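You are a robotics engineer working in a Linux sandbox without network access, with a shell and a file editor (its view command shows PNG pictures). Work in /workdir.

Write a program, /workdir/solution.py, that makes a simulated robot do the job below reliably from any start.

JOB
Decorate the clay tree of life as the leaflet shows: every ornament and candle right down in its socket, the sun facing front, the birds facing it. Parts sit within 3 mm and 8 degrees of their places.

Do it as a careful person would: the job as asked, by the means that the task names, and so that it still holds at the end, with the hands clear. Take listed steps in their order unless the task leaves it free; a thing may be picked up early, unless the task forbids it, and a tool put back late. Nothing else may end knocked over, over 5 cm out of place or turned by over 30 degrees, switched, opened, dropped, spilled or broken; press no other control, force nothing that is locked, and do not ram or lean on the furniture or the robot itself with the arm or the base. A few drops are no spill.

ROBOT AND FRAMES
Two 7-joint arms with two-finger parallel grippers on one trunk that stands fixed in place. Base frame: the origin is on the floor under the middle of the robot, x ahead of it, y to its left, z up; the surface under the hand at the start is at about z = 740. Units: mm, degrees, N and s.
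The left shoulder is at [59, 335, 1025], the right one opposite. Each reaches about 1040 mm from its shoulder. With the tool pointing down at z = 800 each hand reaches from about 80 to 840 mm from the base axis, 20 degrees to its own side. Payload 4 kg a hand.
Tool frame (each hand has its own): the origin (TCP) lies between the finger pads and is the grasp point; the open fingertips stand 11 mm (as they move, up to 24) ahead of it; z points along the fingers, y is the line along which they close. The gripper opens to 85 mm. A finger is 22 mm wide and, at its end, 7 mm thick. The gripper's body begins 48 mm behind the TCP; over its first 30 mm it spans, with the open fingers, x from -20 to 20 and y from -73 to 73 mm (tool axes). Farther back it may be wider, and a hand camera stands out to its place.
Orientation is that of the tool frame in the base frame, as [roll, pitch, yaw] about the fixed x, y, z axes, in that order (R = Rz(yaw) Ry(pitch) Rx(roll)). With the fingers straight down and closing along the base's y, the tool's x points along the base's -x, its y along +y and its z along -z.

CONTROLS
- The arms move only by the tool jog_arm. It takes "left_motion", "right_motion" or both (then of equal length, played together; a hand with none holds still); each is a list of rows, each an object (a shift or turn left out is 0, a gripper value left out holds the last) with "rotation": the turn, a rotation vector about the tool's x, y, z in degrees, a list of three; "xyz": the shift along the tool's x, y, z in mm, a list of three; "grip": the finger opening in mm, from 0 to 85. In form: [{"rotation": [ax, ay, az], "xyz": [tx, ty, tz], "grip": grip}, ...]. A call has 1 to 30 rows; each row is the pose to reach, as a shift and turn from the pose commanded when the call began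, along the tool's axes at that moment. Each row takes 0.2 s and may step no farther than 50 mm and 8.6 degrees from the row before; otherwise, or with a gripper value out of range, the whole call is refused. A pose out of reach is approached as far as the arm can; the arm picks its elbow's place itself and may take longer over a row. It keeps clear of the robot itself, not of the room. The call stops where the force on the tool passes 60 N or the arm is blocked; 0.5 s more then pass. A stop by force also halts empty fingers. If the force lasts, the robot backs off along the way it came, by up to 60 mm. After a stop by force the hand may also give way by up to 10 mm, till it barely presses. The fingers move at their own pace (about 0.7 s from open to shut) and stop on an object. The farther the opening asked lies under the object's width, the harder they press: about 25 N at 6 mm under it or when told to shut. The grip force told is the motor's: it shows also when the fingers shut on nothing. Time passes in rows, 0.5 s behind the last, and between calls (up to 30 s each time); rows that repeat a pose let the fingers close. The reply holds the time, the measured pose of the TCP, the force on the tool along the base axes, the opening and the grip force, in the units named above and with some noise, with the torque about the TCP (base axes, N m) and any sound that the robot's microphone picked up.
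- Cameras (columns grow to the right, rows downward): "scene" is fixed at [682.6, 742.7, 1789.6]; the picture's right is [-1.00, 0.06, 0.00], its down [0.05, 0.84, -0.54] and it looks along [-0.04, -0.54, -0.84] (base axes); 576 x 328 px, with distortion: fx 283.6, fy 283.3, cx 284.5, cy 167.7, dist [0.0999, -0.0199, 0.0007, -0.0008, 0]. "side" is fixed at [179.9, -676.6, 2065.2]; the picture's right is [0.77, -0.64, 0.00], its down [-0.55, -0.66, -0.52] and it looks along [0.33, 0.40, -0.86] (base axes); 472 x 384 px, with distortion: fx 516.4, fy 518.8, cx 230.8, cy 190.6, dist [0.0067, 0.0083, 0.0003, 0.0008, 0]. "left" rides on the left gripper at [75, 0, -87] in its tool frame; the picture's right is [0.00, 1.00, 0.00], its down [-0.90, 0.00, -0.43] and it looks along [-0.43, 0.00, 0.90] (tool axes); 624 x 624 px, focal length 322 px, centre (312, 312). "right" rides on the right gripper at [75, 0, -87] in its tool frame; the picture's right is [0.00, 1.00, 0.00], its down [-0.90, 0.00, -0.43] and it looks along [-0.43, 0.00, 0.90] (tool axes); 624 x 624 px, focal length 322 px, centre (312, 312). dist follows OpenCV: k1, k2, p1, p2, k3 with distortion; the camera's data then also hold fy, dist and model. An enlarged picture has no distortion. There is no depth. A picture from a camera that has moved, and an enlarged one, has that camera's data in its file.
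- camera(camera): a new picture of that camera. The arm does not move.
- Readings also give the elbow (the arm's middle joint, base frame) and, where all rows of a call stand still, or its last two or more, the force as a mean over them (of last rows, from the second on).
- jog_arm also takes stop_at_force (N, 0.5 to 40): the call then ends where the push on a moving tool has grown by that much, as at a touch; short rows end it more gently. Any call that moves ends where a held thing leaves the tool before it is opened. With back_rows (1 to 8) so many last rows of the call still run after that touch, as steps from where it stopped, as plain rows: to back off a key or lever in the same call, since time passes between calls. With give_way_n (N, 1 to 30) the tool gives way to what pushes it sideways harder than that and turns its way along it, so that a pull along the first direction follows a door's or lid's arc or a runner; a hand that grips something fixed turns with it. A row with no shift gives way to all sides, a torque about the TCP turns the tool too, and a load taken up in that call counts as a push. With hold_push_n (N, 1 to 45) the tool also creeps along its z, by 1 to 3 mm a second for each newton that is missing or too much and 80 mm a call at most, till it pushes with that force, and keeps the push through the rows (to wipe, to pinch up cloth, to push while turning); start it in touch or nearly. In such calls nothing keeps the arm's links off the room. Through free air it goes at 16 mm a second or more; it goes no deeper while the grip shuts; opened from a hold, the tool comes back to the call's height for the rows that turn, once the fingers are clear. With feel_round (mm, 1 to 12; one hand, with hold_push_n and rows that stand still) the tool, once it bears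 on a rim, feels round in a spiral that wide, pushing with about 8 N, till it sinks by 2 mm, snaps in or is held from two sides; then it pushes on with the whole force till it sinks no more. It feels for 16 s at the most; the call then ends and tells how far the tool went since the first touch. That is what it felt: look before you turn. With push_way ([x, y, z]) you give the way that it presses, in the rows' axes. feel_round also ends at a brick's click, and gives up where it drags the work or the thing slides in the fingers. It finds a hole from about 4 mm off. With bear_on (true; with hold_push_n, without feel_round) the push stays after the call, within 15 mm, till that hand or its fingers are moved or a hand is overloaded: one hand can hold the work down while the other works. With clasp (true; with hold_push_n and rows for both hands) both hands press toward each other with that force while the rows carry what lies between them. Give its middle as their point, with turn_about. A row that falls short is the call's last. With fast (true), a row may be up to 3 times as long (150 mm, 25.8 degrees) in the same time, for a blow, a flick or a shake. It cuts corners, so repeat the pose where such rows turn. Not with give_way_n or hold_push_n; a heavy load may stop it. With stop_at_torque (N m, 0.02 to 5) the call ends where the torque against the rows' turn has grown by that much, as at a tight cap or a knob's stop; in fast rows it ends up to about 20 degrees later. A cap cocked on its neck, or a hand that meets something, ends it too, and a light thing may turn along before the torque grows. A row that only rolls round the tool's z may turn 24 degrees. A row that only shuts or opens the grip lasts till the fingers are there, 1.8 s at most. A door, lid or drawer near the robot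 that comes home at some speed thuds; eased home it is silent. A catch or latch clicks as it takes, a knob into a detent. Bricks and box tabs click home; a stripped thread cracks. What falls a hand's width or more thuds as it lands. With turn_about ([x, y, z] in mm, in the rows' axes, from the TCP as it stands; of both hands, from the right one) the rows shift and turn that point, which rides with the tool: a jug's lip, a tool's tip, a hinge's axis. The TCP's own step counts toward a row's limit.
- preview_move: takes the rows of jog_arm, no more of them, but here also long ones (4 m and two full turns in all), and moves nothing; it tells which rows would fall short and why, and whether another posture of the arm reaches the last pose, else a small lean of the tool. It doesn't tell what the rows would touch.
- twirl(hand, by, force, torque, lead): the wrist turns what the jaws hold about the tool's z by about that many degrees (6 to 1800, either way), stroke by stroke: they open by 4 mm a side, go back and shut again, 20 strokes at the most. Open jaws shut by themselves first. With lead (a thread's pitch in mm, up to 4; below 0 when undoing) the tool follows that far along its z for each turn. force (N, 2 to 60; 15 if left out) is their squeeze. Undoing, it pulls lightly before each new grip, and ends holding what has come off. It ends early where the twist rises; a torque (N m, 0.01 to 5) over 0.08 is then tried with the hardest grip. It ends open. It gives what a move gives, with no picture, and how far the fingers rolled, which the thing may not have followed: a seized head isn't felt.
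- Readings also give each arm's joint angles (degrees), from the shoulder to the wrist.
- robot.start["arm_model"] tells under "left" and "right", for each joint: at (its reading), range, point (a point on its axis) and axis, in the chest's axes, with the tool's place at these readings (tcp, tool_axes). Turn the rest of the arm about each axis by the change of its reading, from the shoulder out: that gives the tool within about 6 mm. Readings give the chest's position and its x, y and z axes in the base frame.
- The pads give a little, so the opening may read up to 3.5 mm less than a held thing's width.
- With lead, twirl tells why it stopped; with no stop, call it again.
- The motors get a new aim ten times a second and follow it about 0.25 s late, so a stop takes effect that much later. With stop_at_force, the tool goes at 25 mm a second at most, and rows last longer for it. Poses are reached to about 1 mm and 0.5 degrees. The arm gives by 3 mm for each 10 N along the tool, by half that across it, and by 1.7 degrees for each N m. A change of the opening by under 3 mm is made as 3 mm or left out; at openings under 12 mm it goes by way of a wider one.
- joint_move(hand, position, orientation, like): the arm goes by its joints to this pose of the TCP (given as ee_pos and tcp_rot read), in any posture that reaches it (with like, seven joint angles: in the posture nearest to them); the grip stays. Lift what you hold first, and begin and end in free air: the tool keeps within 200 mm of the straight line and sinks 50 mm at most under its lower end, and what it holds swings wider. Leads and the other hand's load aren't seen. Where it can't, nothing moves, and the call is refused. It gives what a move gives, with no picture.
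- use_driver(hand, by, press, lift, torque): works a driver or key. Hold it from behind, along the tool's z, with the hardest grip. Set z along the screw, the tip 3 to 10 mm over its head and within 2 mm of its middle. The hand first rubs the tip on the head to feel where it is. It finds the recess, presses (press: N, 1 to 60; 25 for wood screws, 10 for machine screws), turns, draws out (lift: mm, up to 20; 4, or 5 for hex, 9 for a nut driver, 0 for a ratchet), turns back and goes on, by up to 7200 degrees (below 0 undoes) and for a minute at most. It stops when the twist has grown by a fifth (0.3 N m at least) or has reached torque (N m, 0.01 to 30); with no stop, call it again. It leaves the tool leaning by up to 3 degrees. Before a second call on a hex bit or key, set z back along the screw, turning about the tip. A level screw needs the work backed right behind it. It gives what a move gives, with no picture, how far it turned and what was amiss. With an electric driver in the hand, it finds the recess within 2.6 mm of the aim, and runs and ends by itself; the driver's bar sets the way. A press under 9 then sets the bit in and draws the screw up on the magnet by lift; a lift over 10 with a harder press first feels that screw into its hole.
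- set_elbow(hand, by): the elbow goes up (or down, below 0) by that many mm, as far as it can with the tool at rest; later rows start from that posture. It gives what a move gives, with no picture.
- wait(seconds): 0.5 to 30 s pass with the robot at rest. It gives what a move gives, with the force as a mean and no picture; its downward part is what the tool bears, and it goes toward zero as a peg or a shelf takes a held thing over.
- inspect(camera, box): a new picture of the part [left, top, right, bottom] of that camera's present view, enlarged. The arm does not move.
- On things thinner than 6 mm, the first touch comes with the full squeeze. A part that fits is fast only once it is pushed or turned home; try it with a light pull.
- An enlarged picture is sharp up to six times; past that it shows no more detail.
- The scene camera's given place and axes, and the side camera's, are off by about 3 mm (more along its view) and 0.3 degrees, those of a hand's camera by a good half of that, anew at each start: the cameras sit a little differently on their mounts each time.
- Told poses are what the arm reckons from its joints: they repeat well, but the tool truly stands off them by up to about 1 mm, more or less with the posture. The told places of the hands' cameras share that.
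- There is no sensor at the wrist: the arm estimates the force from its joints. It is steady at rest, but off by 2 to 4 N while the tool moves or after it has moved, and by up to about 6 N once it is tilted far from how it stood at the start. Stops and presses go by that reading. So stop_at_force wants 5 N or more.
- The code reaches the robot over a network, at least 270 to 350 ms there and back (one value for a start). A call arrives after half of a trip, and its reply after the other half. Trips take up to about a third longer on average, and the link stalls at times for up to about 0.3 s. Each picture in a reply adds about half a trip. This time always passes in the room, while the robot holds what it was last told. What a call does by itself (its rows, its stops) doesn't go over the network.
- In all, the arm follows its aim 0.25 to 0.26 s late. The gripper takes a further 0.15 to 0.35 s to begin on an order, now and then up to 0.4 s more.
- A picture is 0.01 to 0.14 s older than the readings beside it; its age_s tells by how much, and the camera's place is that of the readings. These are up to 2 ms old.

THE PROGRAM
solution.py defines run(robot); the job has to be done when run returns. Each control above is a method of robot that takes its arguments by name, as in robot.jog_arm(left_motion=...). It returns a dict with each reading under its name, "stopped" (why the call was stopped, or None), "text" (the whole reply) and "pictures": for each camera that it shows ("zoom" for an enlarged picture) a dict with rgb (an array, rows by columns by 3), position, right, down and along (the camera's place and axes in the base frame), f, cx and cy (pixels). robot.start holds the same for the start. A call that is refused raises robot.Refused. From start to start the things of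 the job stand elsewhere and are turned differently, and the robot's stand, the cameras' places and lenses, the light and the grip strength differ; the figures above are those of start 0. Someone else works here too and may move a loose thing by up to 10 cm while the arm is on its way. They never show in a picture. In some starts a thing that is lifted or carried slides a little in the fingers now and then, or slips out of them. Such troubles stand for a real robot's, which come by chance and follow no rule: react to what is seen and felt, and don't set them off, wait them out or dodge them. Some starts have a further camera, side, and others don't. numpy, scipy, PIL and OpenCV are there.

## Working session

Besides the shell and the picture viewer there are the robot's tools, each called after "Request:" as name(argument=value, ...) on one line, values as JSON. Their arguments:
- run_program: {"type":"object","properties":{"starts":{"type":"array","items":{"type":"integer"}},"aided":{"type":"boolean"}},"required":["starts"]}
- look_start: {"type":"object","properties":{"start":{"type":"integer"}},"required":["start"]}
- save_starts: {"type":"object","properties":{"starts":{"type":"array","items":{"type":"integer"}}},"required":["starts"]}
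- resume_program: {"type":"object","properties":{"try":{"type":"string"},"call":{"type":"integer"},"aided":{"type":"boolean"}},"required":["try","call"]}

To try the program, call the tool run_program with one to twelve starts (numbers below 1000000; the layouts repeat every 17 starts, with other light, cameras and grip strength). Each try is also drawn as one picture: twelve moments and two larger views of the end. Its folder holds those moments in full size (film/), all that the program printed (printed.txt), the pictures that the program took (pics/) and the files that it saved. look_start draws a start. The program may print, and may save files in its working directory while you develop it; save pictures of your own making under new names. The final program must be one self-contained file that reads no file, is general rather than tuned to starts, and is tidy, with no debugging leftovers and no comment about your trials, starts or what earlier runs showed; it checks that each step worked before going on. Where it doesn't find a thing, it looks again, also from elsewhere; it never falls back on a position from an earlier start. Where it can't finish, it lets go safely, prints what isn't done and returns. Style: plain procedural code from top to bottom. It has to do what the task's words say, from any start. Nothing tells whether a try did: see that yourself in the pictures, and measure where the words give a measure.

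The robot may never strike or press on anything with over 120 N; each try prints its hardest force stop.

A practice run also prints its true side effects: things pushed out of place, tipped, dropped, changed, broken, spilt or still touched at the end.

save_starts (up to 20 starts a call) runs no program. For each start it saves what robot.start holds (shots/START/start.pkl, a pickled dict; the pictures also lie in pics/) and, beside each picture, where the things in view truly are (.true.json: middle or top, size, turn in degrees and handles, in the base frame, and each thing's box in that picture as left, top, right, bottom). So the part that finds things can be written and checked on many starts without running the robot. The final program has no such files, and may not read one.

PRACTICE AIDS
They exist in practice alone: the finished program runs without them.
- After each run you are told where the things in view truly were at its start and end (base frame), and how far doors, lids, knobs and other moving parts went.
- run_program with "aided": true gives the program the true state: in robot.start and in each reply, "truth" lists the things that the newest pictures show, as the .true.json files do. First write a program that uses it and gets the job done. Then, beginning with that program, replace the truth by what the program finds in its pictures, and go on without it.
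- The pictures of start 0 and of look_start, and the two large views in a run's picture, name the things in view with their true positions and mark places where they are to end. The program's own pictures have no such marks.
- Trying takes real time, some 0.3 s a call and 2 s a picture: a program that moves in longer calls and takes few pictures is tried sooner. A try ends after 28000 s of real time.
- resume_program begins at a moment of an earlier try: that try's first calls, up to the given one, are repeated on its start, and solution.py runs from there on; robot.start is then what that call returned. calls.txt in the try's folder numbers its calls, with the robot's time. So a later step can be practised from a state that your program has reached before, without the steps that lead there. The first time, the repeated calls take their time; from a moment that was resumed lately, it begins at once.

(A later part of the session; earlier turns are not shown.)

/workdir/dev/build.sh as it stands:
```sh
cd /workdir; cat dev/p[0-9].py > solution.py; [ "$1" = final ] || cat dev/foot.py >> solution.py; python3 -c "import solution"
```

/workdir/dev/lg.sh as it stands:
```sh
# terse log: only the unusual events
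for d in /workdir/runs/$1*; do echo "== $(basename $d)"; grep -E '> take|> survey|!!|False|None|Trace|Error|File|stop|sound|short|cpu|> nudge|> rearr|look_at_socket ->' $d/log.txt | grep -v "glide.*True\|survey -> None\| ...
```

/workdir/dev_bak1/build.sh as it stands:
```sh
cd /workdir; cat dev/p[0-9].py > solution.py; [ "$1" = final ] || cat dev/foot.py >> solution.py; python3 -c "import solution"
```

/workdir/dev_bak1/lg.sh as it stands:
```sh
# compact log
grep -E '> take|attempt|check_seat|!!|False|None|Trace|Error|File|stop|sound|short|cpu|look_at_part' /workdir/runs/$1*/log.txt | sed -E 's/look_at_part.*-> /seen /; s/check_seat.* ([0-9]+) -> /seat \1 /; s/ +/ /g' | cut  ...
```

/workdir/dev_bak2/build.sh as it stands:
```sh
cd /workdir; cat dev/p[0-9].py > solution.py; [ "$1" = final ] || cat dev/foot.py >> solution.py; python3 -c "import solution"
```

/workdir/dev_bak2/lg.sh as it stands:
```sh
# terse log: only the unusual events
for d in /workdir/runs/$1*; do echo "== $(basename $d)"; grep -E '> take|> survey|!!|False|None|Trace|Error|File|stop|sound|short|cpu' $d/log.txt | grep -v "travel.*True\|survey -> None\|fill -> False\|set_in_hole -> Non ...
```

```bash
cd /workdir && cat dev/p4.py
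```

```text
# ---------------------------------------------------------------- moving and looking

def note_reply(world, reply):
    world["now"] = reply
    for hand in SIDES:
        world["tool"][hand] = shift(*reply[hand + "_ee_pos"])
        world["tool"][hand][:3, :3] = Rotation.from_euler("xyz", reply[hand + "_tcp_rot"], degrees=True).as_matrix()


def where(world, hand):
    """The hand's present station; its wrist joints tell the heading's whole turns."""
    joints, tool = world["now"][hand + "_joint angles"], world["tool"][hand]
    return station_of(tool, wrist_of(world, hand, tool)[1] + SIDES[hand] * (180 - joints[4] - joints[6]))


def opening_of(world, hand):
    return world["now"][hand + "_grip_width"]


def rows_for(world, hand, stations):
    """The stations as rows; a turn of more than half a circle keeps its sense."""
    rows, last = [], np.zeros(3)
    for station in stations:
        move = inverse(world["tool"][hand]) @ pose_of(station)
        short = Rotation.from_matrix(move[:3, :3]).as_rotvec(degrees=True)
        last = min(short, short * (1 - 360 / max(np.linalg.norm(short), 1e-9)), key=lambda spin: np.linalg.norm(spin - last))
        rows.append({"xyz": move[:3, 3].tolist(), "rotation": last.tolist()})
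    return rows


def in_reach(world, hand, stations):
    """Asks the robot whether the hand can go through these stations."""
    stations = stations[::-int(np.ceil(len(stations) / 28))][::-1]
    try:
        return "fall short" not in world["robot"].preview_move(**{hand + "_motion": rows_for(world, hand, stations)})["text"]
    except world["robot"].Refused:
        return False


def drive(world, hand, stations, grip=None, **options):
    """Goes through the stations, one a row; tells whether the hand got there."""
    for first in range(0, len(stations), 22):
        batch = stations[first:first + 22]
        rows = rows_for(world, hand, batch)
        if grip is not None:
            rows[0]["grip"] = float(grip)
        try:
            note_reply(world, world["robot"].jog_arm(**{hand + "_motion": rows}, **options))
        except world["robot"].Refused:
            return False
        if world["now"]["stopped"] or np.linalg.norm(world["tool"][hand][:3, 3] - batch[-1][:3]) > 5:
            return False
    return True


def straight(world, hand, goal, step=14.0, **options):
    start = where(world, hand)
    return drive(world, hand, paced(start, [goal], step), **options)


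def set_fingers(world, hand, opening):
    note_reply(world, world["robot"].jog_arm(**{hand + "_motion": [{"grip": float(np.clip(opening, 0, 85))}]}))


def load_of(world, hand):
    """What this hand holds, or None; a part that has left the fingers is forgotten."""
    load = world["load"]
    if load and abs(opening_of(world, load["hand"]) - load["width"]) > 4.5:
        world["load"] = load = None
    return load if load and load["hand"] == hand else None


def glide(world, hand, goal, opening):
    """Takes the hand to a station by a way that is clear of everything; tells whether it got there."""
    start, load = where(world, hand), load_of(world, hand)
    shape = hand_shape(max(opening or 0, opening_of(world, hand)), load)
    for _, path in zip(range(8), routes(world, hand, start, goal, shape, obstacles(world))):
        # The robot can't preview nearly a full turn in one piece, so a long one is made in two legs.
        leg = path if abs(goal[3] - start[3]) < 240 else [station for station in path if abs(station[3] - start[3]) < 180]
        if in_reach(world, hand, leg):
            return (drive(world, hand, paced(start, leg, 30 if load else 42), opening)
                    and (leg is path or glide(world, hand, goal, opening)))
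    return False


def rearrange(world, hand, goal):
    """Lifts the hand and takes the arm by its joints into its usual posture, high over the goal."""
    lifted, above = (within_reach(world, hand, raised(station, max(ALOFT - station[2], 0))) for station in (where(world, hand), goal))
    straight(world, hand, lifted, 30, stop_at_force=15)
    if world["tool"][hand][2, 3] < ALOFT - 40:
        return
    pose, side = pose_of(above), SIDES[hand]
    bearing = wrist_of(world, hand, pose)[1]
    try:
        note_reply(world, world["robot"].joint_move(
            hand=hand, position=pose[:3, 3].tolist(),
            orientation=Rotation.from_matrix(pose[:3, :3]).as_euler("xyz", degrees=True).tolist(),
            like=[-side * bearing, 15, -15, 85, 0, 70, 180 - side * (above[3] - bearing)]))
    except world["robot"].Refused:
        return


def travel(world, hand, goal, opening=None):
    """Takes the hand to a station, in another posture if the arm is stuck or its wrist has flipped over."""
    load = load_of(world, hand)
    there = glide(world, hand, goal, opening)
    if load and not load_of(world, hand):
        return False
    if there and (load or world["now"][hand + "_joint angles"][5] > 0):
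        return True
    rearrange(world, hand, goal)
    return glide(world, hand, goal, opening)


def outlook(world, hand, x, y, z, heading=0, tilt=10):
    """A station to look from; the heading is taken against the arm's bearing."""
    bearing = np.degrees(np.arctan2(*((x, y) - world["shoulder"][hand][:2])[::-1]))
    return within_reach(world, hand, np.array([x, y, z, bearing + SIDES[hand] * (12 + heading), tilt, 0.0]))


def park(world, hand):
    goal = outlook(world, hand, 410, SIDES[hand] * 470, 1070)
    return np.abs(where(world, hand) - goal).max() < 5 or travel(world, hand, goal)


def approach(world, hand, station, opening):
    """Brings this hand to a station, with the other one out of its way."""
    return (park(world, next(other for other in SIDES if other != hand))
            and travel(world, hand, within_reach(world, hand, station), opening))


def picture(world, hand, point=None, half=None):
    """A picture from the hand: wide, or enlarged to half mm on each side of a point."""
    lens, tool = world["lens"][hand], world["tool"][hand]
    size = 2 * lens["centre"].min()
    middle, reach = lens["centre"] - (0, 0.135 * size), 0.365 * size
    if point is not None:
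        view = dict(lens, pose=tool @ lens["mount"])
        reach = np.clip(lens["f"] * half / max(depth(view, point), 50), size / 12, size / 2)
        middle = np.clip(project(view, point), reach, size - reach)
    corner = np.maximum(middle - reach, 0).astype(int)
    shot = world["robot"].inspect(camera=hand, box=np.r_[corner, corner + int(2 * reach)].tolist())["pictures"]["zoom"]
    world["tool"][hand] = told(shot) @ inverse(lens["mount"])
    return make_picture(shot, hand, world["tool"][hand], opening_of(world, hand), lens["offset"], lens["grey"])


def calibrate(world, hand, pics):
    """Learns from the first pictures how the camera sits and how it sees the table's grey."""
    lens = world["lens"][hand]
    lens["grey"], lens["offset"] = table_grey(pics), camera_offset(pics)
    for pic in pics:
        pic.update(pose=shift(*(pic["tool"][:3, :3] @ lens["offset"])) @ pic["pose"], grey=lens["grey"], maps={})


def tour(world, outlooks):
    """Wide pictures from each hand in turn: from where it parks, and from these places on its side."""
    pics = []
    for hand in sorted(SIDES, key=lambda hand: world["tool"][hand][2, 3]):
        park(world, hand)
    for hand, side in SIDES.items():
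        set_fingers(world, hand, 85)
        own = [picture(world, hand)]
        for x, y, *rest in outlooks:
            if travel(world, hand, outlook(world, hand, x, side * y, *rest)):
                own.append(picture(world, hand))
        park(world, hand)
        if not world["lens"][hand]["grey"].any():
            calibrate(world, hand, own)
        pics += own
    return pics


def check_seat(pics, tree, index, slack=1.0):
    """The part in this socket as the pictures show it, and whether it sits as it should."""
    kind, goal = SOCKETS[index][0], seat(tree, index)
    pics = [pic for pic in pics if in_view(pic, carry(goal, LOOKS[kind][1]))]
    pics = sorted(pics, key=lambda pic: depth(pic, goal[:3, 3]))[:4]
    best = None
    for up in (0, 5, 10, 16):
        pose, support = fit(pics, showing(kind, True), shift(z=up) @ goal, (0.5, 0.5, 4, 1.5, 1.5, 12), (4, 3, 2, 1.2), pivot=(0, 0, 12))
        score = (support + max([match(pic, kind, pose, True, 1, {})[0] for pic in pics] + [0])) / 2
        if best is None or score > best["score"] + 0.05:
            best = {"kind": kind, "pose": pose, "sunk": True, "score": score}
        if best["score"] > 0.7:
            break
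    if best["score"] < 0.45:
        return None, False
    off = inverse(goal) @ best["pose"]
    return best, max(off[2, 3] / 2.5, lean_of(off) / 6.5, abs(wrap(yaw_of(off), LOOKS[kind][2] or 1)) / 5) < slack


def look_at_socket(world, index):
    """Checks a socket from close by, if possible from the front; gives what check_seat gives, or None."""
    tree, things = world["tree"], obstacles(world)
    head = seat(tree, index) @ shift(z=30)
    views = [(cost + abs(swing) / 10, hand, station) for hand, swing, tilt in product(SIDES, range(-180, 180, 30), (10, 25))
             for pose in [upright(*head[:2, 3], yaw_of(tree) + 90 + swing, head[2, 3]) @ turn("y", -tilt) @ FINGERS_DOWN]
             for cost, station in stations_for(world, hand, pose @ shift(z=-LOOK_BACK), 40, things, {})]
    for _, hand, station in sorted(views, key=lambda view: view[0])[:2]:
        if approach(world, hand, station, 54):
            pic, filled = picture(world, hand, head[:3, 3], 80), world["filled"] | {index}
            near, _ = fit([blinded(pic, worn(tree, filled))], tree_shape(filled), tree, (2, 2, 1.5, 0.15, 0.15, 0.5),
                          (4, 2.5, 1.5, 1), pivot=SOCKETS[index][1])
            return check_seat([pic], near, index)
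    return None


def survey(world):
    """Looks over the whole table and finds everything anew; where a thing is missing, also from elsewhere."""
    pics = []
    for outlooks in (((640, 400, 1050), (640, 130, 1050), (420, 140, 1070)),
                     ((560, 620, 1050, 20), (740, 300, 1040, 0, 25), (600, 250, 1050, 250), (600, 40, 1060, 150, 0))):
        pics += tour(world, outlooks)
        tree, support = find_tree(pics, world["filled"])
        if support < 0.5:
            continue
        leaflet, score = find_leaflet(pics)
        world.update(tree=tree, table=find_table(pics), racks=find_racks(pics), leaflet=leaflet if score > 0.3 else None)
        # The wide pictures only tell where something seems to have changed; a close look decides.
        seats = [check_seat(pics, tree, i, 1.8) for i in range(len(SOCKETS))]
        for i, (part, good) in enumerate(seats):
            if not good if i in world["filled"] else part:
                seats[i] = look_at_socket(world, i) or (part, i in world["filled"])
        world["filled"] = {i for i, (_, good) in enumerate(seats) if good}
        wanted = [kind for i, (kind, _, _) in enumerate(SOCKETS) if i not in world["filled"]]
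        parts = [part for part, good in seats if part and not good] + find_parts(world, pics, sorted(set(wanted)))
        world["parts"] = [part for i, part in enumerate(parts)
                          if sum(other["kind"] == part["kind"] for other in parts[:i]) < wanted.count(part["kind"])]
        world["holes"] = find_holes(pics, world["racks"], world["parts"])
        if len(world["parts"]) == len(wanted):
            break


# ---------------------------------------------------------------- taking and setting a part

def look_at_part(pics, part):
    """Brings the part's pose up to date from close pictures; tells whether it is still where it was."""
    kind, sunk, head = part["kind"], part["sunk"], head_of(part)
    turns = (0, -15, 15, -30, 30) if len(pics) == 1 and lean_of(part["pose"]) > 12 else (0,)
    starts = [shift(*head) @ turn("z", angle) @ shift(*-head) @ part["pose"] for angle in turns]
    starts += [match(pics[-1], kind, pose, sunk, 10, {})[1] for pose in starts]
    seen = max((settle(pics, kind, pose, sunk, True) for pose in starts), key=lambda seen: seen["score"])
    if seen["score"] < 0.55 and seen["support"] < 0.6:
        return False
    part.update(seen)
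    return True


def let_go(world, hand, width):
    """Opens the fingers and draws them back."""
    set_fingers(world, hand, width + FINGER_ROOM)
    world["load"] = None
    here = where(world, hand)
    return drive(world, hand, paced(here, [backed(here, 25), within_reach(world, hand, backed(here, LOOK_BACK))], 14))


def pick_of(way):
    """The station at which the way's grip lies on its part as that was last seen."""
    return station_of(way["part"]["pose"] @ way["grip"], way["pick"][3])


def take(world, way, first):
    """Picks a part up from where the first close picture was taken; tells whether the hand holds it."""
    hand, part, width = way["hand"], way["part"], way["width"]
    # A second picture, with the fingers round the part, tells its distance well enough to close on it.
    if (straight(world, hand, backed(pick_of(way), 45)) and straight(world, hand, pick_of(way), 5, stop_at_force=8)
            and look_at_part([first, picture(world, hand, head_of(part), 42)], part)):
        straight(world, hand, pick_of(way), 2, stop_at_force=8)
        set_fingers(world, hand, width - 9)
        if -4.5 < opening_of(world, hand) - width < 3.5:
            held = inverse(world["tool"][hand]) @ part["pose"]
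            held[1, 3] -= carry(held, way["pivot"])[1]
            world["load"] = {"hand": hand, "kind": part["kind"], "held": held, "pivot": way["pivot"], "width": opening_of(world, hand)}
            world["parts"] = [other for other in world["parts"] if other is not part]
            return straight(world, hand, raised(where(world, hand), 26), 6) and load_of(world, hand) is not None
    let_go(world, hand, width)
    return False


def nudge(world, part):
    """Pushes a part that leaves no room for the fingers a little way into the open."""
    for _, hand, first, last in strokes(world, part)[:1]:
        world["failed"].append(first)
        if approach(world, hand, raised(first, 50), FINGER_ROOM):
            if straight(world, hand, first, 5, stop_at_force=8):
                straight(world, hand, last, 4, stop_at_force=10)
                straight(world, hand, (where(world, hand) * 4 + first) / 5, 4)
            straight(world, hand, within_reach(world, hand, raised(where(world, hand), 50)), 10)


def other_pieces(world):
    """The pieces of all parts that are not in a hand."""
    loose = [piece for part in world["parts"] for piece in placed(SHAPES[part["kind"]], part["pose"])]
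    return loose + worn(world["tree"], world["filled"])


def look_in_hand(world, pic, sunk=False):
    """Brings the held part's pose up to date, since it may have slid; tells whether the picture shows it."""
    load, tool = world["load"], pic["tool"]
    shape = showing(load["kind"], sunk)
    pic = blinded(pic, [piece for piece in other_pieces(world) if piece[0] in dict(shape)])

    def attempt(start, loose, reaches):
        pose, support = fit([pic], shape, tool @ start, loose, reaches, axes=tool[:3, :3], pivot=load["pivot"])
        return inverse(tool) @ pose, support

    best, support = attempt(load["held"], (1.5, 0.6, 1.2, 1.5, 2, 2), (2.5, 1.5, 1, 0.6))
    if support < 0.8:
        middle = carry(load["held"], load["pivot"])
        for pitch, sag in product((0, -12, 12, -25, 25), (0, 4, 9)):
            start = shift(*(middle - sag * tool[2, :3])) @ turn("y", pitch) @ shift(*-middle) @ load["held"]
            pose, share = attempt(start, (4, 0.8, 4, 2, 10, 2), (4, 3, 2, 1.2, 0.8, 0.6))
            if share > support + 0.07:
                best, support = pose, share
    if support > 0.45:
        load["held"] = best
    return support > 0.45


def in_hand(world):
    """The held part, where it is now."""
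    load = world["load"]
    return {"kind": load["kind"], "pose": world["tool"][load["hand"]] @ load["held"]}


def look_at_holder(world, pics, holder, goal):
    """The pose of the goal's tree or hole as these pictures show it; None if it is not where it was."""
    load, pieces = world["load"], other_pieces(world)
    pics = [blinded(pic, pieces + placed(SHAPES[load["kind"]], pic["tool"] @ load["held"])) for pic in pics]
    if "socket" in goal:
        shape, mouth = tree_shape(world["filled"]), SOCKETS[goal["socket"]][1]
    else:
        shape, mouth = hole_shape(load["kind"] == "candle"), (0, 0, 0)
    holder, support = fit(pics, shape, holder, (2, 2, 1.2, 0.15, 0.15, 0.5), (4, 2.5, 1.5, 1), pivot=mouth)
    return holder if support > 0.45 else None


def lower_into_hole(world, hand, kind):
    """Feels the peg down into the hole that it hovers over, till it is home or meets something."""
    start = where(world, hand)
    close = raised(start, 2 - HOVER)
    if drive(world, hand, between(start, close, 2.0) + between(close, raised(start, -HOVER - 6), 0.7), stop_at_force=6):
        here = where(world, hand)
        drive(world, hand, between(here, raised(here, start[2] - HOVER - sink(kind) + 1 - here[2]), 1.5), stop_at_force=6)


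def set_in_hole(world, goal, place):
    """Carries the held part to a socket or a rack's hole and sets it in; gives the holder's pose, or None."""
    load = world["load"]
    hand, kind = load["hand"], load["kind"]
    holder = world["tree"] if "socket" in goal else goal["hole"]
    in_holder, aim = inverse(holder) @ goal["pose"], np.zeros(3)

    def over(height):
        return station_of(shift(*aim) @ shift(z=sink(kind) + height) @ holder @ in_holder @ inverse(load["held"]), place[3])

    def has_room():
        seated = station_of(goal["pose"] @ inverse(load["held"]), place[3])
        return clearance(obstacles(world), hand_shape(load["width"] + FINGER_ROOM), seated) > -0.5

    def view(height):
        return picture(world, hand, carry(in_hand(world)["pose"], (0, 0, height)), 48)

    if not travel(world, hand, within_reach(world, hand, over(45))):
        return None
    wide, touch = picture(world, hand), None
    holder = look_at_holder(world, [wide], holder, goal) if look_in_hand(world, wide) else None
    if holder is None or not has_room():
        return None
    for trial in (0, 0, 2, -2):
        if not straight(world, hand, over(HOVER + 6), 10):
            break
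        pic = view(8)
        holder = look_at_holder(world, [wide, pic], holder, goal) if look_in_hand(world, pic) else None
        if holder is None:
            break
        if touch is not None:
            # After a miss, the height at which the peg met the rim tells its true distance from the camera.
            sight = in_hand(world)["pose"][:3, 3] - pic["pose"][:3, 3]
            sight /= np.linalg.norm(sight)
            early = (touch @ load["held"] - holder @ in_holder)[2, 3] - sink(kind)
            aim = (trial - np.clip(early / max(-sight[2], 0.3), -4, 4)) * sight
        if not has_room() or not straight(world, hand, over(HOVER), 4):
            break
        lower_into_hole(world, hand, kind)
        if not load_of(world, hand):
            break
        look_in_hand(world, view(30), True)
        touch = world["tool"][hand].copy()
        off = inverse(holder @ in_holder) @ touch @ load["held"]
        if off[2, 3] < sink(kind) - 7 and lean_of(off) < 10:
            let_go(world, hand, load["width"])
            return holder
        straight(world, hand, raised(where(world, hand), max(sink(kind) - off[2, 3], 0) + 8), 3)
    straight(world, hand, within_reach(world, hand, raised(where(world, hand), 25)), 8)
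    return None


def lay_down(world, place):
    """Lays the held part on the table; tells whether it is there."""
    load = world["load"]
    if not travel(world, load["hand"], raised(place, 30)) or not straight(world, load["hand"], raised(place, 8), 8):
        return False
    straight(world, load["hand"], raised(place, 0.5), 1.2, stop_at_force=6)
    return let_go(world, load["hand"], load["width"])


def deliver(world, goals):
    """Sets the held part at the one of these goals that suits its grip best; tells whether it is there."""
    load = world["load"]
    hand, things, rated = load["hand"], obstacles(world), {}
    heading = where(world, hand)[3]
    options = [(cost + 0.012 * abs(place[3] - heading), place, goal) for goal in goals
               for cost, place in stations_for(world, hand, goal["pose"] @ inverse(load["held"]), load["width"], things, rated)]
    if not options:
        return False
    _, place, goal = min(options, key=lambda option: option[0])
    if "socket" in goal:
        tree = set_in_hole(world, goal, place)
        if tree is None or not check_seat([picture(world, hand, carry(goal["pose"], (0, 0, 25)), 60)], tree, goal["socket"])[1]:
            return False
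        world["filled"].add(goal["socket"])
        return True
    rests = set_in_hole(world, goal, place) is not None if "hole" in goal else lay_down(world, place)
    if rests:
        world["parts"].append({"kind": load["kind"], "pose": goal["pose"], "sunk": "hole" in goal, "score": 1.0})
    return rests


def holding(world):
    return any(load_of(world, hand) for hand in SIDES)


def put_away(world):
    """Frees the hand: the part goes into a rack or onto the table. Tells whether the hand is free."""
    for rests in (rack_goals, rack_goals, table_goals, table_goals):
        if holding(world):
            deliver(world, rests(world, in_hand(world)))
    return not holding(world)


def fill(world, index):
    """Brings a part to this socket, if need be by way of a rack, or else one step nearer; tells whether it sits there."""
    for _ in range(4):
        way = plan(world, index)
        if way is None:
            for part in [part for part in world["parts"] if part["kind"] == SOCKETS[index][0] and not part["sunk"]][:1]:
                nudge(world, part)
            return False
        hand, part, direct = way["hand"], way["part"], "socket" in way["goal"]
        if not approach(world, hand, backed(way["pick"], LOOK_BACK), way["width"] + FINGER_ROOM):
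            world["failed"].append(way["pick"])
            continue
        pic = picture(world, hand, head_of(part), 55)
        there = look_at_part([pic], part)
        if np.abs(pick_of(way) - way["pick"]).max() > 12:
            continue
        goals = socket_goals(world, index) if direct else [way["goal"]]
        if not (there and take(world, way, pic) and (deliver(world, goals) or holding(world) and deliver(world, goals))):
            world["failed"].append(way["pick"])
            return False
        if "hole" not in way["goal"]:
            return direct
    return False


def next_socket(world, tries):
    """The next empty socket in the leaflet's order; a row is worked from one end to the other."""
    rows = [number for number, step in enumerate(STEPS) for _ in step]
    empty = [i for i in range(len(SOCKETS)) if i not in world["filled"] and tries[i] < 7]
    return min(empty, key=lambda i: (tries[i] >= 5, rows[i], seat(world["tree"], i)[1, 3] * (-1) ** (rows[i] + 1)), default=None)


def run(robot):
    world = {"robot": robot, "tool": {}, "lens": {}, "shoulder": {}, "tree": None, "table": None, "leaflet": None,
             "racks": [], "holes": [], "parts": [], "filled": set(), "load": None, "failed": []}
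    note_reply(world, robot.start)
    for hand in SIDES:
        shot = robot.start["pictures"][hand]
        world["shoulder"][hand] = np.add(robot.start["chest position"], robot.start["arm_model"][hand]["point"][1])
        world["lens"][hand] = {"mount": inverse(world["tool"][hand]) @ told(shot), "f": shot["f"], "offset": np.zeros(3),
                               "centre": np.array([shot["cx"], shot["cy"]]), "grey": np.zeros(2)}
    survey(world)
    if world["tree"] is None:
        print("Nothing is done: the tree was not found.")
        return
    tries = [0] * len(SOCKETS)
    while (index := next_socket(world, tries)) is not None:
        tries[index] += 1
        done = fill(world, index)
        if not put_away(world):
            break
        if not done or next_socket(world, tries) is None:
            survey(world)
    for hand in SIDES:
        park(world, hand)
    left_out = [kind for i, (kind, _, _) in enumerate(SOCKETS) if i not in world["filled"]]
    print("Not in place: " + ", ".join(left_out) if left_out else "Every ornament and candle is in its socket.")
```

```bash
cd /workdir && cat dev/foot.py
```

```text
# ======== dev logging
import time as _t, pickle as _pk, traceback as _tb
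_log=open('log.txt','w'); _n=[0]; _W={}
def _L(*a):
    print(*a,file=_log); _log.flush()
def _f(x):
    if isinstance(x,np.ndarray):
        if x.shape==(4,4): return 'T(%.1f %.1f %.1f y%.1f l%.1f)'%(*x[:3,3],yaw_of(x),lean_of(x))
        return '['+' '.join('%.1f'%v for v in x.ravel()[:8])+']'
    if isinstance(x,(float,np.floating)): return '%.2f'%x
    if isinstance(x,dict):
        if 'robot' in x: return ''
        if 'rgb' in x: return 'pic%d'%x.get('n',-1)
        if 'grip' in x: return 'way(%s %s w%.0f c%.1f pick%s to %s)'%(x['hand'],x['part']['kind'],x['width'],x['cost'],_f(x['pick']),_f(x['goal']))
        if 'held' in x: return '%s held %s'%(x['kind'],_f(x['held']))
        if 'pose' in x and 'kind' not in x: return 'socket%d'%x['socket'] if 'socket' in x else ('rack' if 'hole' in x else 'table')+_f(x['pose'])
        if 'kind' in x: return '%s %s sunk%d sc%.2f'%(x['kind'],_f(x['pose']),x['sunk'],x['score'])
        return '{}'
    if isinstance(x,(list,tuple)): return '('+', '.join(_f(v) for v in x[:4])+(' ..%d'%len(x) if len(x)>4 else '')+')'
    return str(x)
_depth=[0]
def _wrap(name,pre=False):
    if name not in globals(): return
    f=globals()[name]
    def g(*a,**k):
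        if pre: _L(' '*_depth[0]+'>',name,*map(_f,a))
        _depth[0]+=1; _pre='from '+_f(a[1]) if name=='look_at_part' else ''
        try: r=f(*a,**k)
        finally: _depth[0]-=1
        if name=='check_seat' and len(a[0])>1 and (r[0] is None or r[1] and r[0]['score']>.7): return r
        _L(' '*_depth[0]+name,*([] if pre else map(_f,a)),'->',_f(r),*([_f(a[0]['load'])] if name=='look_in_hand' else [_pre] if name=='look_at_part' else [_f(np.array(a[0]['now'][a[1]+'_joint angles']))] if name in('glide','rearrange') else []))
        if name=='survey':
            w=a[0]; _L('  tree',_f(w['tree']),'racks',_f(w['racks']),'leaflet',_f(w['leaflet']),'holes',len(w['holes']),'filled',w['filled'],[ (h,_f(l['offset'])) for h,l in w['lens'].items()])
            for p in w['parts']: _L('   ',_f(p))
            _pk.dump({k:v for k,v in w.items() if k not in('robot','now')},open('world%d.pkl'%_n[0],'wb'))
        return r
    globals()[name]=g
for _x in 'survey fill approach take set_in_hole lay_down nudge rearrange look_at_socket'.split(): _wrap(_x,True)
for _x in 'look_at_part look_in_hand look_at_holder check_seat glide'.split(): _wrap(_x)
_fit=fit
def fit(pics,shape,pose,loose,reaches,*a,**k):
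    r=_fit(pics,shape,pose,loose,reaches,*a,**k)
    import sys
    who=sys._getframe(1).f_code.co_name
    if who in('attempt','look_at_holder','look_at_socket'): _L(' '*_depth[0]+'  fit',who,'d',_f(r[0][:3,3]-pose[:3,3]),'rot',_f(Rotation.from_matrix(r[0][:3,:3]@pose[:3,:3].T).as_rotvec(degrees=True)),'sup %.2f'%r[1])
    return r
_picture=picture
def picture(world,*a):
    p=_picture(world,*a); p['n']=_n[0]; _n[0]+=1
    _pk.dump({k:(v.astype(np.uint8) if k in('rgb','free') else v) for k,v in p.items() if k!='maps'}|{'world':{k:v for k,v in world.items() if k not in('robot','now')},'truth':_W.get('truth')},open('p%03d.pkl'%p['n'],'wb'))
    return p
class _R:
    def __init__(s,r): s.r=r; s.start=r.start; s.Refused=r.Refused; s.c=0
    def __getattr__(s,n):
        def g(**k):
            s.c+=1
            try: r=getattr(s.r,n)(**k)
            except s.Refused as e: _L('   !! refused',n,str(e)[:300]); raise
            if 'truth' in r: _W['truth']=r['truth']
            if n=='preview_move' and 'short' in r['text']: _L('   !! preview',r['text'][:260])
            if n=='jog_arm':
                h='left' if 'left_motion' in k else 'right'; m=k[h+'_motion']
                if r['stopped'] or 'stop_at_force' in k or 'xyz' not in m[0] or 'sound' in r['text'] or 'short' in r['text']:
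                    _L(' '*_depth[0]+'  #%d t%.0f jog'%(s.c,r['t']),len(m),_f(np.array(r[h+'_ee_pos'])),'F',_f(np.array(r[h+'_contact_force'])),'w',r[h+'_grip_width'],'gf',r[h+'_grip_force'],r['stopped'] or '',*[l for l in r['text'].split('\n') if 'sound' in l or 'short' in l])
            return r
        return g
_run=run
def run(robot):
    t=_t.process_time()
    try: _run(_R(robot))
    except Exception: _L(_tb.format_exc()); print(_tb.format_exc()[-600:])
    if _W.get('truth'): _L('truth',len(_W['truth']))
    _L('cpu',round(_t.process_time()-t))
```

```bash
cd /workdir && cp -r dev dev_bak3 2>/dev/null; sh dev/build.sh && echo built; df -h /workdir | tail -1; du -sh runs
```

```text
built
/dev/vda        252G  7.4G   74G  10% /
5.8G	runs
```

Request:
run_program(starts=[10,11,12,14,15,16], aided=true)

```text
start 10: the program ran to its end; ended at 832 s after 437 calls; force stops 0; side effects: none; picture: runs/017_start10/film.png
truly, at the start (base frame, mm): clay tree middle [622.0, -86.0, 832.0], turned -89.0 degrees; clay apple middle [444.0, 299.0, 764.0], turned -43.0 degrees; clay apple middle [455.0, -193.0, 764.0], turned 157.0 degrees; clay flower middle [475.0, 183.0, 762.0], turned -40.0 degrees; clay flower middle [493.0, -71.0, 762.0], turned -94.0 degrees; clay leaf middle [573.0, 166.0, 776.0], turned -78.0 degrees; clay leaf middle [545.0, -332.0, 776.0], turned -90.0 degrees; clay flower middle [472.0, 16.0, 762.0], turned -158.0 degrees; clay flower middle [453.0, -419.0, 762.0], turned 98.0 degrees; clay flower middle [796.0, 362.0, 762.0], turned 139.0 degrees; clay flower middle [748.0, -502.0, 762.0], turned 112.0 degrees; clay leaf middle [628.0, 247.0, 776.0], turned -78.0 degrees; clay leaf middle [685.0, -332.0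, 776.0], turned -90.0 degrees; clay sun middle [697.0, 261.0, 778.0], turned -78.0 degrees; clay bird middle [614.0, 315.0, 773.0], turned -78.0 degrees; clay bird middle [615.0, -399.0, 773.0], turned -90.0 degrees
truly, at the end (base frame, mm): clay tree middle [622.0, -86.0, 832.0], turned -89.0 degrees; clay apple middle [557.0, -55.0, 818.0], turned -52.0 degrees; clay apple middle [557.0, -119.0, 818.0], turned 147.0 degrees; clay flower middle [556.0, 7.0, 811.0], turned -29.0 degrees; clay flower middle [558.0, -181.0, 811.0], turned -88.0 degrees; clay leaf middle [555.0, 67.0, 814.0], turned -90.0 degrees; clay leaf middle [559.0, -240.0, 814.0], turned -89.0 degrees; clay flower middle [612.0, -52.0, 871.0], turned -150.0 degrees; clay flower middle [613.0, -120.0, 871.0], turned 90.0 degrees; clay flower middle [611.0, 14.0, 861.0], turned 151.0 degrees; clay flower middle [613.0, -186.0, 861.0], turned 90.0 degrees; clay leaf middle [610.0, 80.0, 854.0], turned -89.0 degrees; clay leaf middle [614.0, -252.0, 854.0], turned -88.0 degrees; clay sun middle [667.0, -86.0, 941.0], turned -89.0 degrees; clay bird middle [666.0, -17.0, 921.0], turned -90.0 degrees; clay bird middle [668.0, -154.0, 921.0], turned 91.0 degrees
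Every ornament and candle is in its socket.

start 11: the program ran to its end; ended at 947 s after 502 calls; force stops 0; side effects: none; picture: runs/017_start11/film.png
truly, at the start (base frame, mm): clay tree middle [553.0, 7.0, 832.0], turned -95.0 degrees; clay apple middle [411.0, 101.0, 764.0], turned -157.0 degrees; clay apple middle [351.0, -165.0, 764.0], turned -9.0 degrees; clay flower middle [720.0, 314.0, 762.0], turned 104.0 degrees; clay flower middle [702.0, -128.0, 762.0], turned -70.0 degrees; clay leaf middle [374.0, 284.0, 776.0], turned -109.0 degrees; clay leaf middle [454.0, -221.0, 776.0], turned -92.0 degrees; clay flower middle [380.0, 9.0, 762.0], turned -130.0 degrees; clay flower middle [684.0, -327.0, 762.0], turned 152.0 degrees; clay flower middle [639.0, 278.0, 762.0], turned 4.0 degrees; clay flower middle [390.0, -106.0, 762.0], turned -84.0 degrees; clay leaf middle [462.0, 325.0, 776.0], turned -109.0 degrees; clay leaf middle [593.0, -226.0, 776.0], turned -92.0 degrees; clay sun middle [528.0, 302.0, 778.0], turned -109.0 degrees; clay bird middle [485.0, 390.0, 773.0], turned -109.0 degrees; clay bird middle [521.0, -290.0, 773.0], turned -92.0 degrees
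truly, at the end (base frame, mm): clay tree middle [553.0, 7.0, 832.0], turned -95.0 degrees; clay apple middle [491.0, 44.0, 818.0], turned -152.0 degrees; clay apple middle [485.0, -20.0, 818.0], turned -5.0 degrees; clay flower middle [480.0, -81.0, 811.0], turned 146.0 degrees; clay flower middle [496.0, 106.0, 811.0], turned -95.0 degrees; clay leaf middle [501.0, 166.0, 814.0], turned -95.0 degrees; clay leaf middle [474.0, -141.0, 814.0], turned -95.0 degrees; clay flower middle [546.0, 41.0, 871.0], turned -155.0 degrees; clay flower middle [540.0, -26.0, 871.0], turned 145.0 degrees; clay flower middle [551.0, 107.0, 861.0], turned 26.0 degrees; clay flower middle [534.0, -92.0, 861.0], turned -95.0 degrees; clay leaf middle [557.0, 172.0, 854.0], turned -95.0 degrees; clay leaf middle [528.0, -158.0, 854.0], turned -96.0 degrees; clay sun middle [597.0, 3.0, 941.0], turned -98.0 degrees; clay bird middle [603.0, 71.0, 921.0], turned -95.0 degrees; clay bird middle [591.0, -66.0, 921.0], turned 85.0 degrees
Every ornament and candle is in its socket.

start 12: the program ran to its end; ended at 864 s after 468 calls; force stops 0; side effects: none; picture: runs/017_start12/film.png
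truly, at the start (base frame, mm): clay tree middle [627.0, 71.0, 832.0], turned -89.0 degrees; clay apple middle [526.0, 284.0, 764.0], turned 61.0 degrees; clay apple middle [774.0, -253.0, 764.0], turned 168.0 degrees; clay flower middle [760.0, 361.0, 762.0], turned -105.0 degrees; clay flower middle [470.0, 133.0, 762.0], turned 164.0 degrees; clay leaf middle [519.0, 361.0, 776.0], turned -87.0 degrees; clay leaf middle [525.0, -159.0, 776.0], turned -96.0 degrees; clay flower middle [803.0, 121.0, 762.0], turned -117.0 degrees; clay flower middle [464.0, -375.0, 762.0], turned 19.0 degrees; clay flower middle [756.0, 502.0, 762.0], turned 62.0 degrees; clay flower middle [783.0, -44.0, 762.0], turned -155.0 degrees; clay leaf middle [585.0, 433.0, 776.0], turned -87.0 degrees; clay leaf middle [664.0, -172.0, 776.0], turned -96.0 degrees; clay sun middle [655.0, 437.0, 778.0], turned -87.0 degrees; clay bird middle [581.0, 502.0, 773.0], turned -87.0 degrees; clay bird middle [588.0, -232.0, 773.0], turned -96.0 degrees
truly, at the end (base frame, mm): clay tree middle [627.0, 71.0, 832.0], turned -89.0 degrees; clay apple middle [561.0, 102.0, 818.0], turned -7.0 degrees; clay apple middle [563.0, 38.0, 818.0], turned 159.0 degrees; clay flower middle [560.0, 164.0, 811.0], turned -90.0 degrees; clay flower middle [564.0, -24.0, 811.0], turned 152.0 degrees; clay leaf middle [559.0, 223.0, 814.0], turned -90.0 degrees; clay leaf middle [565.0, -85.0, 814.0], turned -89.0 degrees; clay flower middle [616.0, 105.0, 871.0], turned -88.0 degrees; clay flower middle [617.0, 37.0, 871.0], turned -28.0 degrees; clay flower middle [615.0, 170.0, 861.0], turned 33.0 degrees; clay flower middle [619.0, -29.0, 861.0], turned -147.0 degrees; clay leaf middle [614.0, 236.0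, 854.0], turned -89.0 degrees; clay leaf middle [620.0, -95.0, 854.0], turned -89.0 degrees; clay sun middle [672.0, 72.0, 941.0], turned -89.0 degrees; clay bird middle [671.0, 141.0, 921.0], turned -89.0 degrees; clay bird middle [673.0, 3.0, 921.0], turned 91.0 degrees
Every ornament and candle is in its socket.

start 14: the program ran to its end; ended at 1101 s after 572 calls; force stops 0; side effects: none; picture: runs/017_start14/film.png
truly, at the start (base frame, mm): clay tree middle [583.0, 46.0, 832.0], turned -103.0 degrees; clay apple middle [601.0, 530.0, 764.0], turned -78.0 degrees; clay apple middle [779.0, -130.0, 764.0], turned -107.0 degrees; clay flower middle [392.0, 200.0, 762.0], turned 170.0 degrees; clay flower middle [727.0, -317.0, 762.0], turned 134.0 degrees; clay leaf middle [416.0, 321.0, 776.0], turned -100.0 degrees; clay leaf middle [488.0, -226.0, 776.0], turned -92.0 degrees; clay flower middle [727.0, 297.0, 762.0], turned 169.0 degrees; clay flower middle [717.0, -241.0, 762.0], turned 101.0 degrees; clay flower middle [699.0, 399.0, 762.0], turned 137.0 degrees; clay flower middle [404.0, -155.0, 762.0], turned 30.0 degrees; clay leaf middle [497.0, 376.0, 776.0], turned -100.0 degrees; clay leaf middle [628.0, -231.0, 776.0], turned -92.0 degrees; clay sun middle [565.0, 363.0, 778.0], turned -100.0 degrees; clay bird middle [509.0, 444.0, 773.0], turned -100.0 degrees; clay bird middle [556.0, -295.0, 773.0], turned -92.0 degrees
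truly, at the end (base frame, mm): clay tree middle [583.0, 46.0, 832.0], turned -103.0 degrees; clay apple middle [527.0, 92.0, 818.0], turned -80.0 degrees; clay apple middle [513.0, 29.0, 818.0], turned -78.0 degrees; clay flower middle [540.0, 152.0, 811.0], turned -162.0 degrees; clay flower middle [499.0, -31.0, 811.0], turned 137.0 degrees; clay leaf middle [554.0, 211.0, 814.0], turned -102.0 degrees; clay leaf middle [486.0, -90.0, 814.0], turned -105.0 degrees; clay flower middle [581.0, 82.0, 871.0], turned -163.0 degrees; clay flower middle [566.0, 15.0, 871.0], turned 138.0 degrees; clay flower middle [595.0, 146.0, 861.0], turned 138.0 degrees; clay flower middle [551.0, -49.0, 861.0], turned 17.0 degrees; clay leaf middle [610.0, 210.0, 854.0], turned -103.0 degrees; clay leaf middle [537.0, -113.0, 854.0], turned -103.0 degrees; clay sun middle [627.0, 36.0, 941.0], turned -103.0 degrees; clay bird middle [642.0, 104.0, 921.0], turned -103.0 degrees; clay bird middle [612.0, -31.0, 921.0], turned 74.0 degrees
Every ornament and candle is in its socket.

start 15: the program ran to its end; ended at 1061 s after 546 calls; force stops 0; side effects: none; picture: runs/017_start15/film.png
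truly, at the start (base frame, mm): clay tree middle [546.0, 75.0, 832.0], turned 17.0 degrees; clay apple middle [715.0, 287.0, 764.0], turned -7.0 degrees; clay apple middle [693.0, -179.0, 764.0], turned 27.0 degrees; clay flower middle [409.0, 550.0, 762.0], turned -120.0 degrees; clay flower middle [406.0, -353.0, 762.0], turned 122.0 degrees; clay leaf middle [445.0, 332.0, 776.0], turned -90.0 degrees; clay leaf middle [457.0, -188.0, 776.0], turned -95.0 degrees; clay flower middle [360.0, 473.0, 762.0], turned -142.0 degrees; clay flower middle [372.0, -115.0, 762.0], turned 148.0 degrees; clay flower middle [641.0, 266.0, 762.0], turned 106.0 degrees; clay flower middle [685.0, -257.0, 762.0], turned 128.0 degrees; clay leaf middle [515.0, 400.0, 776.0], turned -90.0 degrees; clay leaf middle [597.0, -201.0, 776.0], turned -95.0 degrees; clay sun middle [585.0, 400.0, 778.0], turned -90.0 degrees; clay bird middle [515.0, 469.0, 773.0], turned -90.0 degrees; clay bird middle [521.0, -262.0, 773.0], turned -95.0 degrees
truly, at the end (base frame, mm): clay tree middle [546.0, 75.0, 832.0], turned 17.0 degrees; clay apple middle [595.0, 22.0, 818.0], turned 30.0 degrees; clay apple middle [534.0, 4.0, 818.0], turned 23.0 degrees; clay flower middle [655.0, 40.0, 811.0], turned -162.0 degrees; clay flower middle [475.0, -14.0, 811.0], turned 77.0 degrees; clay leaf middle [390.0, 18.0, 854.0], turned -163.0 degrees; clay leaf middle [417.0, -32.0, 814.0], turned -163.0 degrees; clay flower middle [582.0, 75.0, 871.0], turned -162.0 degrees; clay flower middle [516.0, 56.0, 871.0], turned 136.0 degrees; clay flower middle [645.0, 94.0, 861.0], turned 137.0 degrees; clay flower middle [453.0, 37.0, 861.0], turned -164.0 degrees; clay leaf middle [708.0, 113.0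, 854.0], turned -163.0 degrees; clay leaf middle [713.0, 57.0, 814.0], turned 17.0 degrees; clay sun middle [533.0, 118.0, 941.0], turned -164.0 degrees; clay bird middle [599.0, 138.0, 921.0], turned -163.0 degrees; clay bird middle [467.0, 98.0, 921.0], turned 17.0 degrees
Every ornament and candle is in its socket.

start 16: the program ran to its end; ended at 976 s after 510 calls; force stops 0; side effects: none; picture: runs/017_start16/film.png
truly, at the start (base frame, mm): clay tree middle [701.0, -22.0, 832.0], turned -92.0 degrees; clay apple middle [558.0, 21.0, 764.0], turned 96.0 degrees; clay apple middle [647.0, -514.0, 764.0], turned -117.0 degrees; clay flower middle [498.0, 99.0, 762.0], turned 127.0 degrees; clay flower middle [645.0, -249.0, 762.0], turned -76.0 degrees; clay leaf middle [651.0, 219.0, 776.0], turned -83.0 degrees; clay leaf middle [595.0, -282.0, 776.0], turned -90.0 degrees; clay flower middle [531.0, 311.0, 762.0], turned 28.0 degrees; clay flower middle [809.0, -277.0, 762.0], turned -86.0 degrees; clay flower middle [524.0, 407.0, 762.0], turned -34.0 degrees; clay flower middle [501.0, -407.0, 762.0], turned 174.0 degrees; clay leaf middle [712.0, 295.0, 776.0], turned -83.0 degrees; clay leaf middle [735.0, -282.0, 776.0], turned -90.0 degrees; clay sun middle [782.0, 303.0, 778.0], turned -83.0 degrees; clay bird middle [704.0, 364.0, 773.0], turned -83.0 degrees; clay bird middle [665.0, -349.0, 773.0], turned -90.0 degrees
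truly, at the end (base frame, mm): clay tree middle [701.0, -22.0, 832.0], turned -92.0 degrees; clay apple middle [637.0, 13.0, 818.0], turned 103.0 degrees; clay apple middle [635.0, -52.0, 818.0], turned -109.0 degrees; clay flower middle [639.0, 75.0, 811.0], turned 148.0 degrees; clay flower middle [633.0, -113.0, 811.0], turned -93.0 degrees; clay leaf middle [642.0, 135.0, 814.0], turned -92.0 degrees; clay leaf middle [631.0, -174.0, 814.0], turned -93.0 degrees; clay flower middle [693.0, 13.0, 871.0], turned 28.0 degrees; clay flower middle [690.0, -55.0, 871.0], turned -93.0 degrees; clay flower middle [695.0, 79.0, 861.0], turned -34.0 degrees; clay flower middle [688.0, -121.0, 861.0], turned 147.0 degrees; clay leaf middle [697.0, 145.0, 854.0], turned -92.0 degrees; clay leaf middle [686.0, -187.0, 854.0], turned -92.0 degrees; clay sun middle [746.0, -23.0, 941.0], turned -92.0 degrees; clay bird middle [748.0, 46.0, 921.0], turned -92.0 degrees; clay bird middle [744.0, -92.0, 921.0], turned 88.0 degrees
Every ornament and candle is in its socket.
```

```bash
cd /workdir; sh dev/lg.sh 017 140
```

```text
== 017_start10
[survey]
cpu 69
== 017_start11
 > take way(left yellow flower w36 c0.3 to socket2) pic14
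 look_at_part  yellow flower T(720.9 314.0 739.4 y44.0 l0.1) sunk0 sc0.86 -> False from yellow flower T(720.9 314.0 739.4 y44.0 l0.1) sunk0 
[survey]
 > take way(left apple w28 c0.1 to socket1) pic36
 !! preview left (row 23: joint 7 at its end ; short by 8.0 mm and 0.0 degrees; another posture of the arm reaches the last pose)
 > take way(left yellow flower w36 c25.2 to socket3) pic42
 glide left [463.7 -88.1 894.9 25.5 69.7 -0.7] None -> False [-12.3 78.7 -71.0 35.9 68.0 83.7 173.5]
 > rearrange left [463.7 -88.1 894.9 25.5 69.7 -0.7]
 #178 t343 jog 14 [702.3 302.7 1078.6]  w 36.5 gf 31.9 left hand out of reach, approached as far as the arm can: row 13 (row 13: joint 6, 7 
[survey]
cpu 98
== 017_start12
 > take way(right bird w20 c25.6 to rackT(511.8 -294.4 746.0 y90.0 l0.0)) pic98
[survey]
cpu 77
== 017_start14
 > take way(left apple w28 c0.3 to socket0) pic20
 look_at_part  apple T(778.5 -128.8 740.2 y0.0 l0.1) sunk0 sc0.80 -> False from apple T(778.5 -128.8 740.2 y0.0 l0.1) sunk0 sc0.80
[survey]
 > nudge apple T(797.1 -107.6 744.1 y44.0 l72.5) sunk0 sc0.84
[survey]
 > take way(right apple w28 c61.2 to tableT(787.1 -33.0 743.9 y102.2 l72.7)) pic43
[survey]
[survey]
cpu 128
== 017_start15
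 > take way(left yellow flower w36 c0.6 to socket3) pic14
 check_seat  3 (yellow flower T(655.3 39.6 788.7 y24.3 l0.2) sunk1 sc0.86, False)
[survey]
 check_seat  3 (yellow flower T(653.4 41.7 790.5 y24.6 l0.5) sunk1 sc0.85, False)
 look_at_socket -> (yellow flower T(653.4 41.7 790.5 y24.6 l0.5) sunk1 sc0.85, False)
 > take way(right pink flower w36 c0.1 to socket8) pic65
 look_at_part  pink flower T(683.8 -255.3 741.2 y7.9 l0.2) sunk0 sc0.88 -> False from pink flower T(683.8 -255.3 741.2 y7.9 l0.2) sunk0 sc0.
[survey]
[survey]
cpu 104
== 017_start16
 > take way(right bird w20 c29.6 to rackT(595.9 -419.4 746.0 y-120.0 l0.0)) pic108
[survey]
 > take way(right candle w14 c0.1 to socket16) pic119
 look_at_socket -> (sun T(746.7 -22.9 908.5 y-91.8 l0.1) sunk1 sc0.91, True)
cpu 118
```

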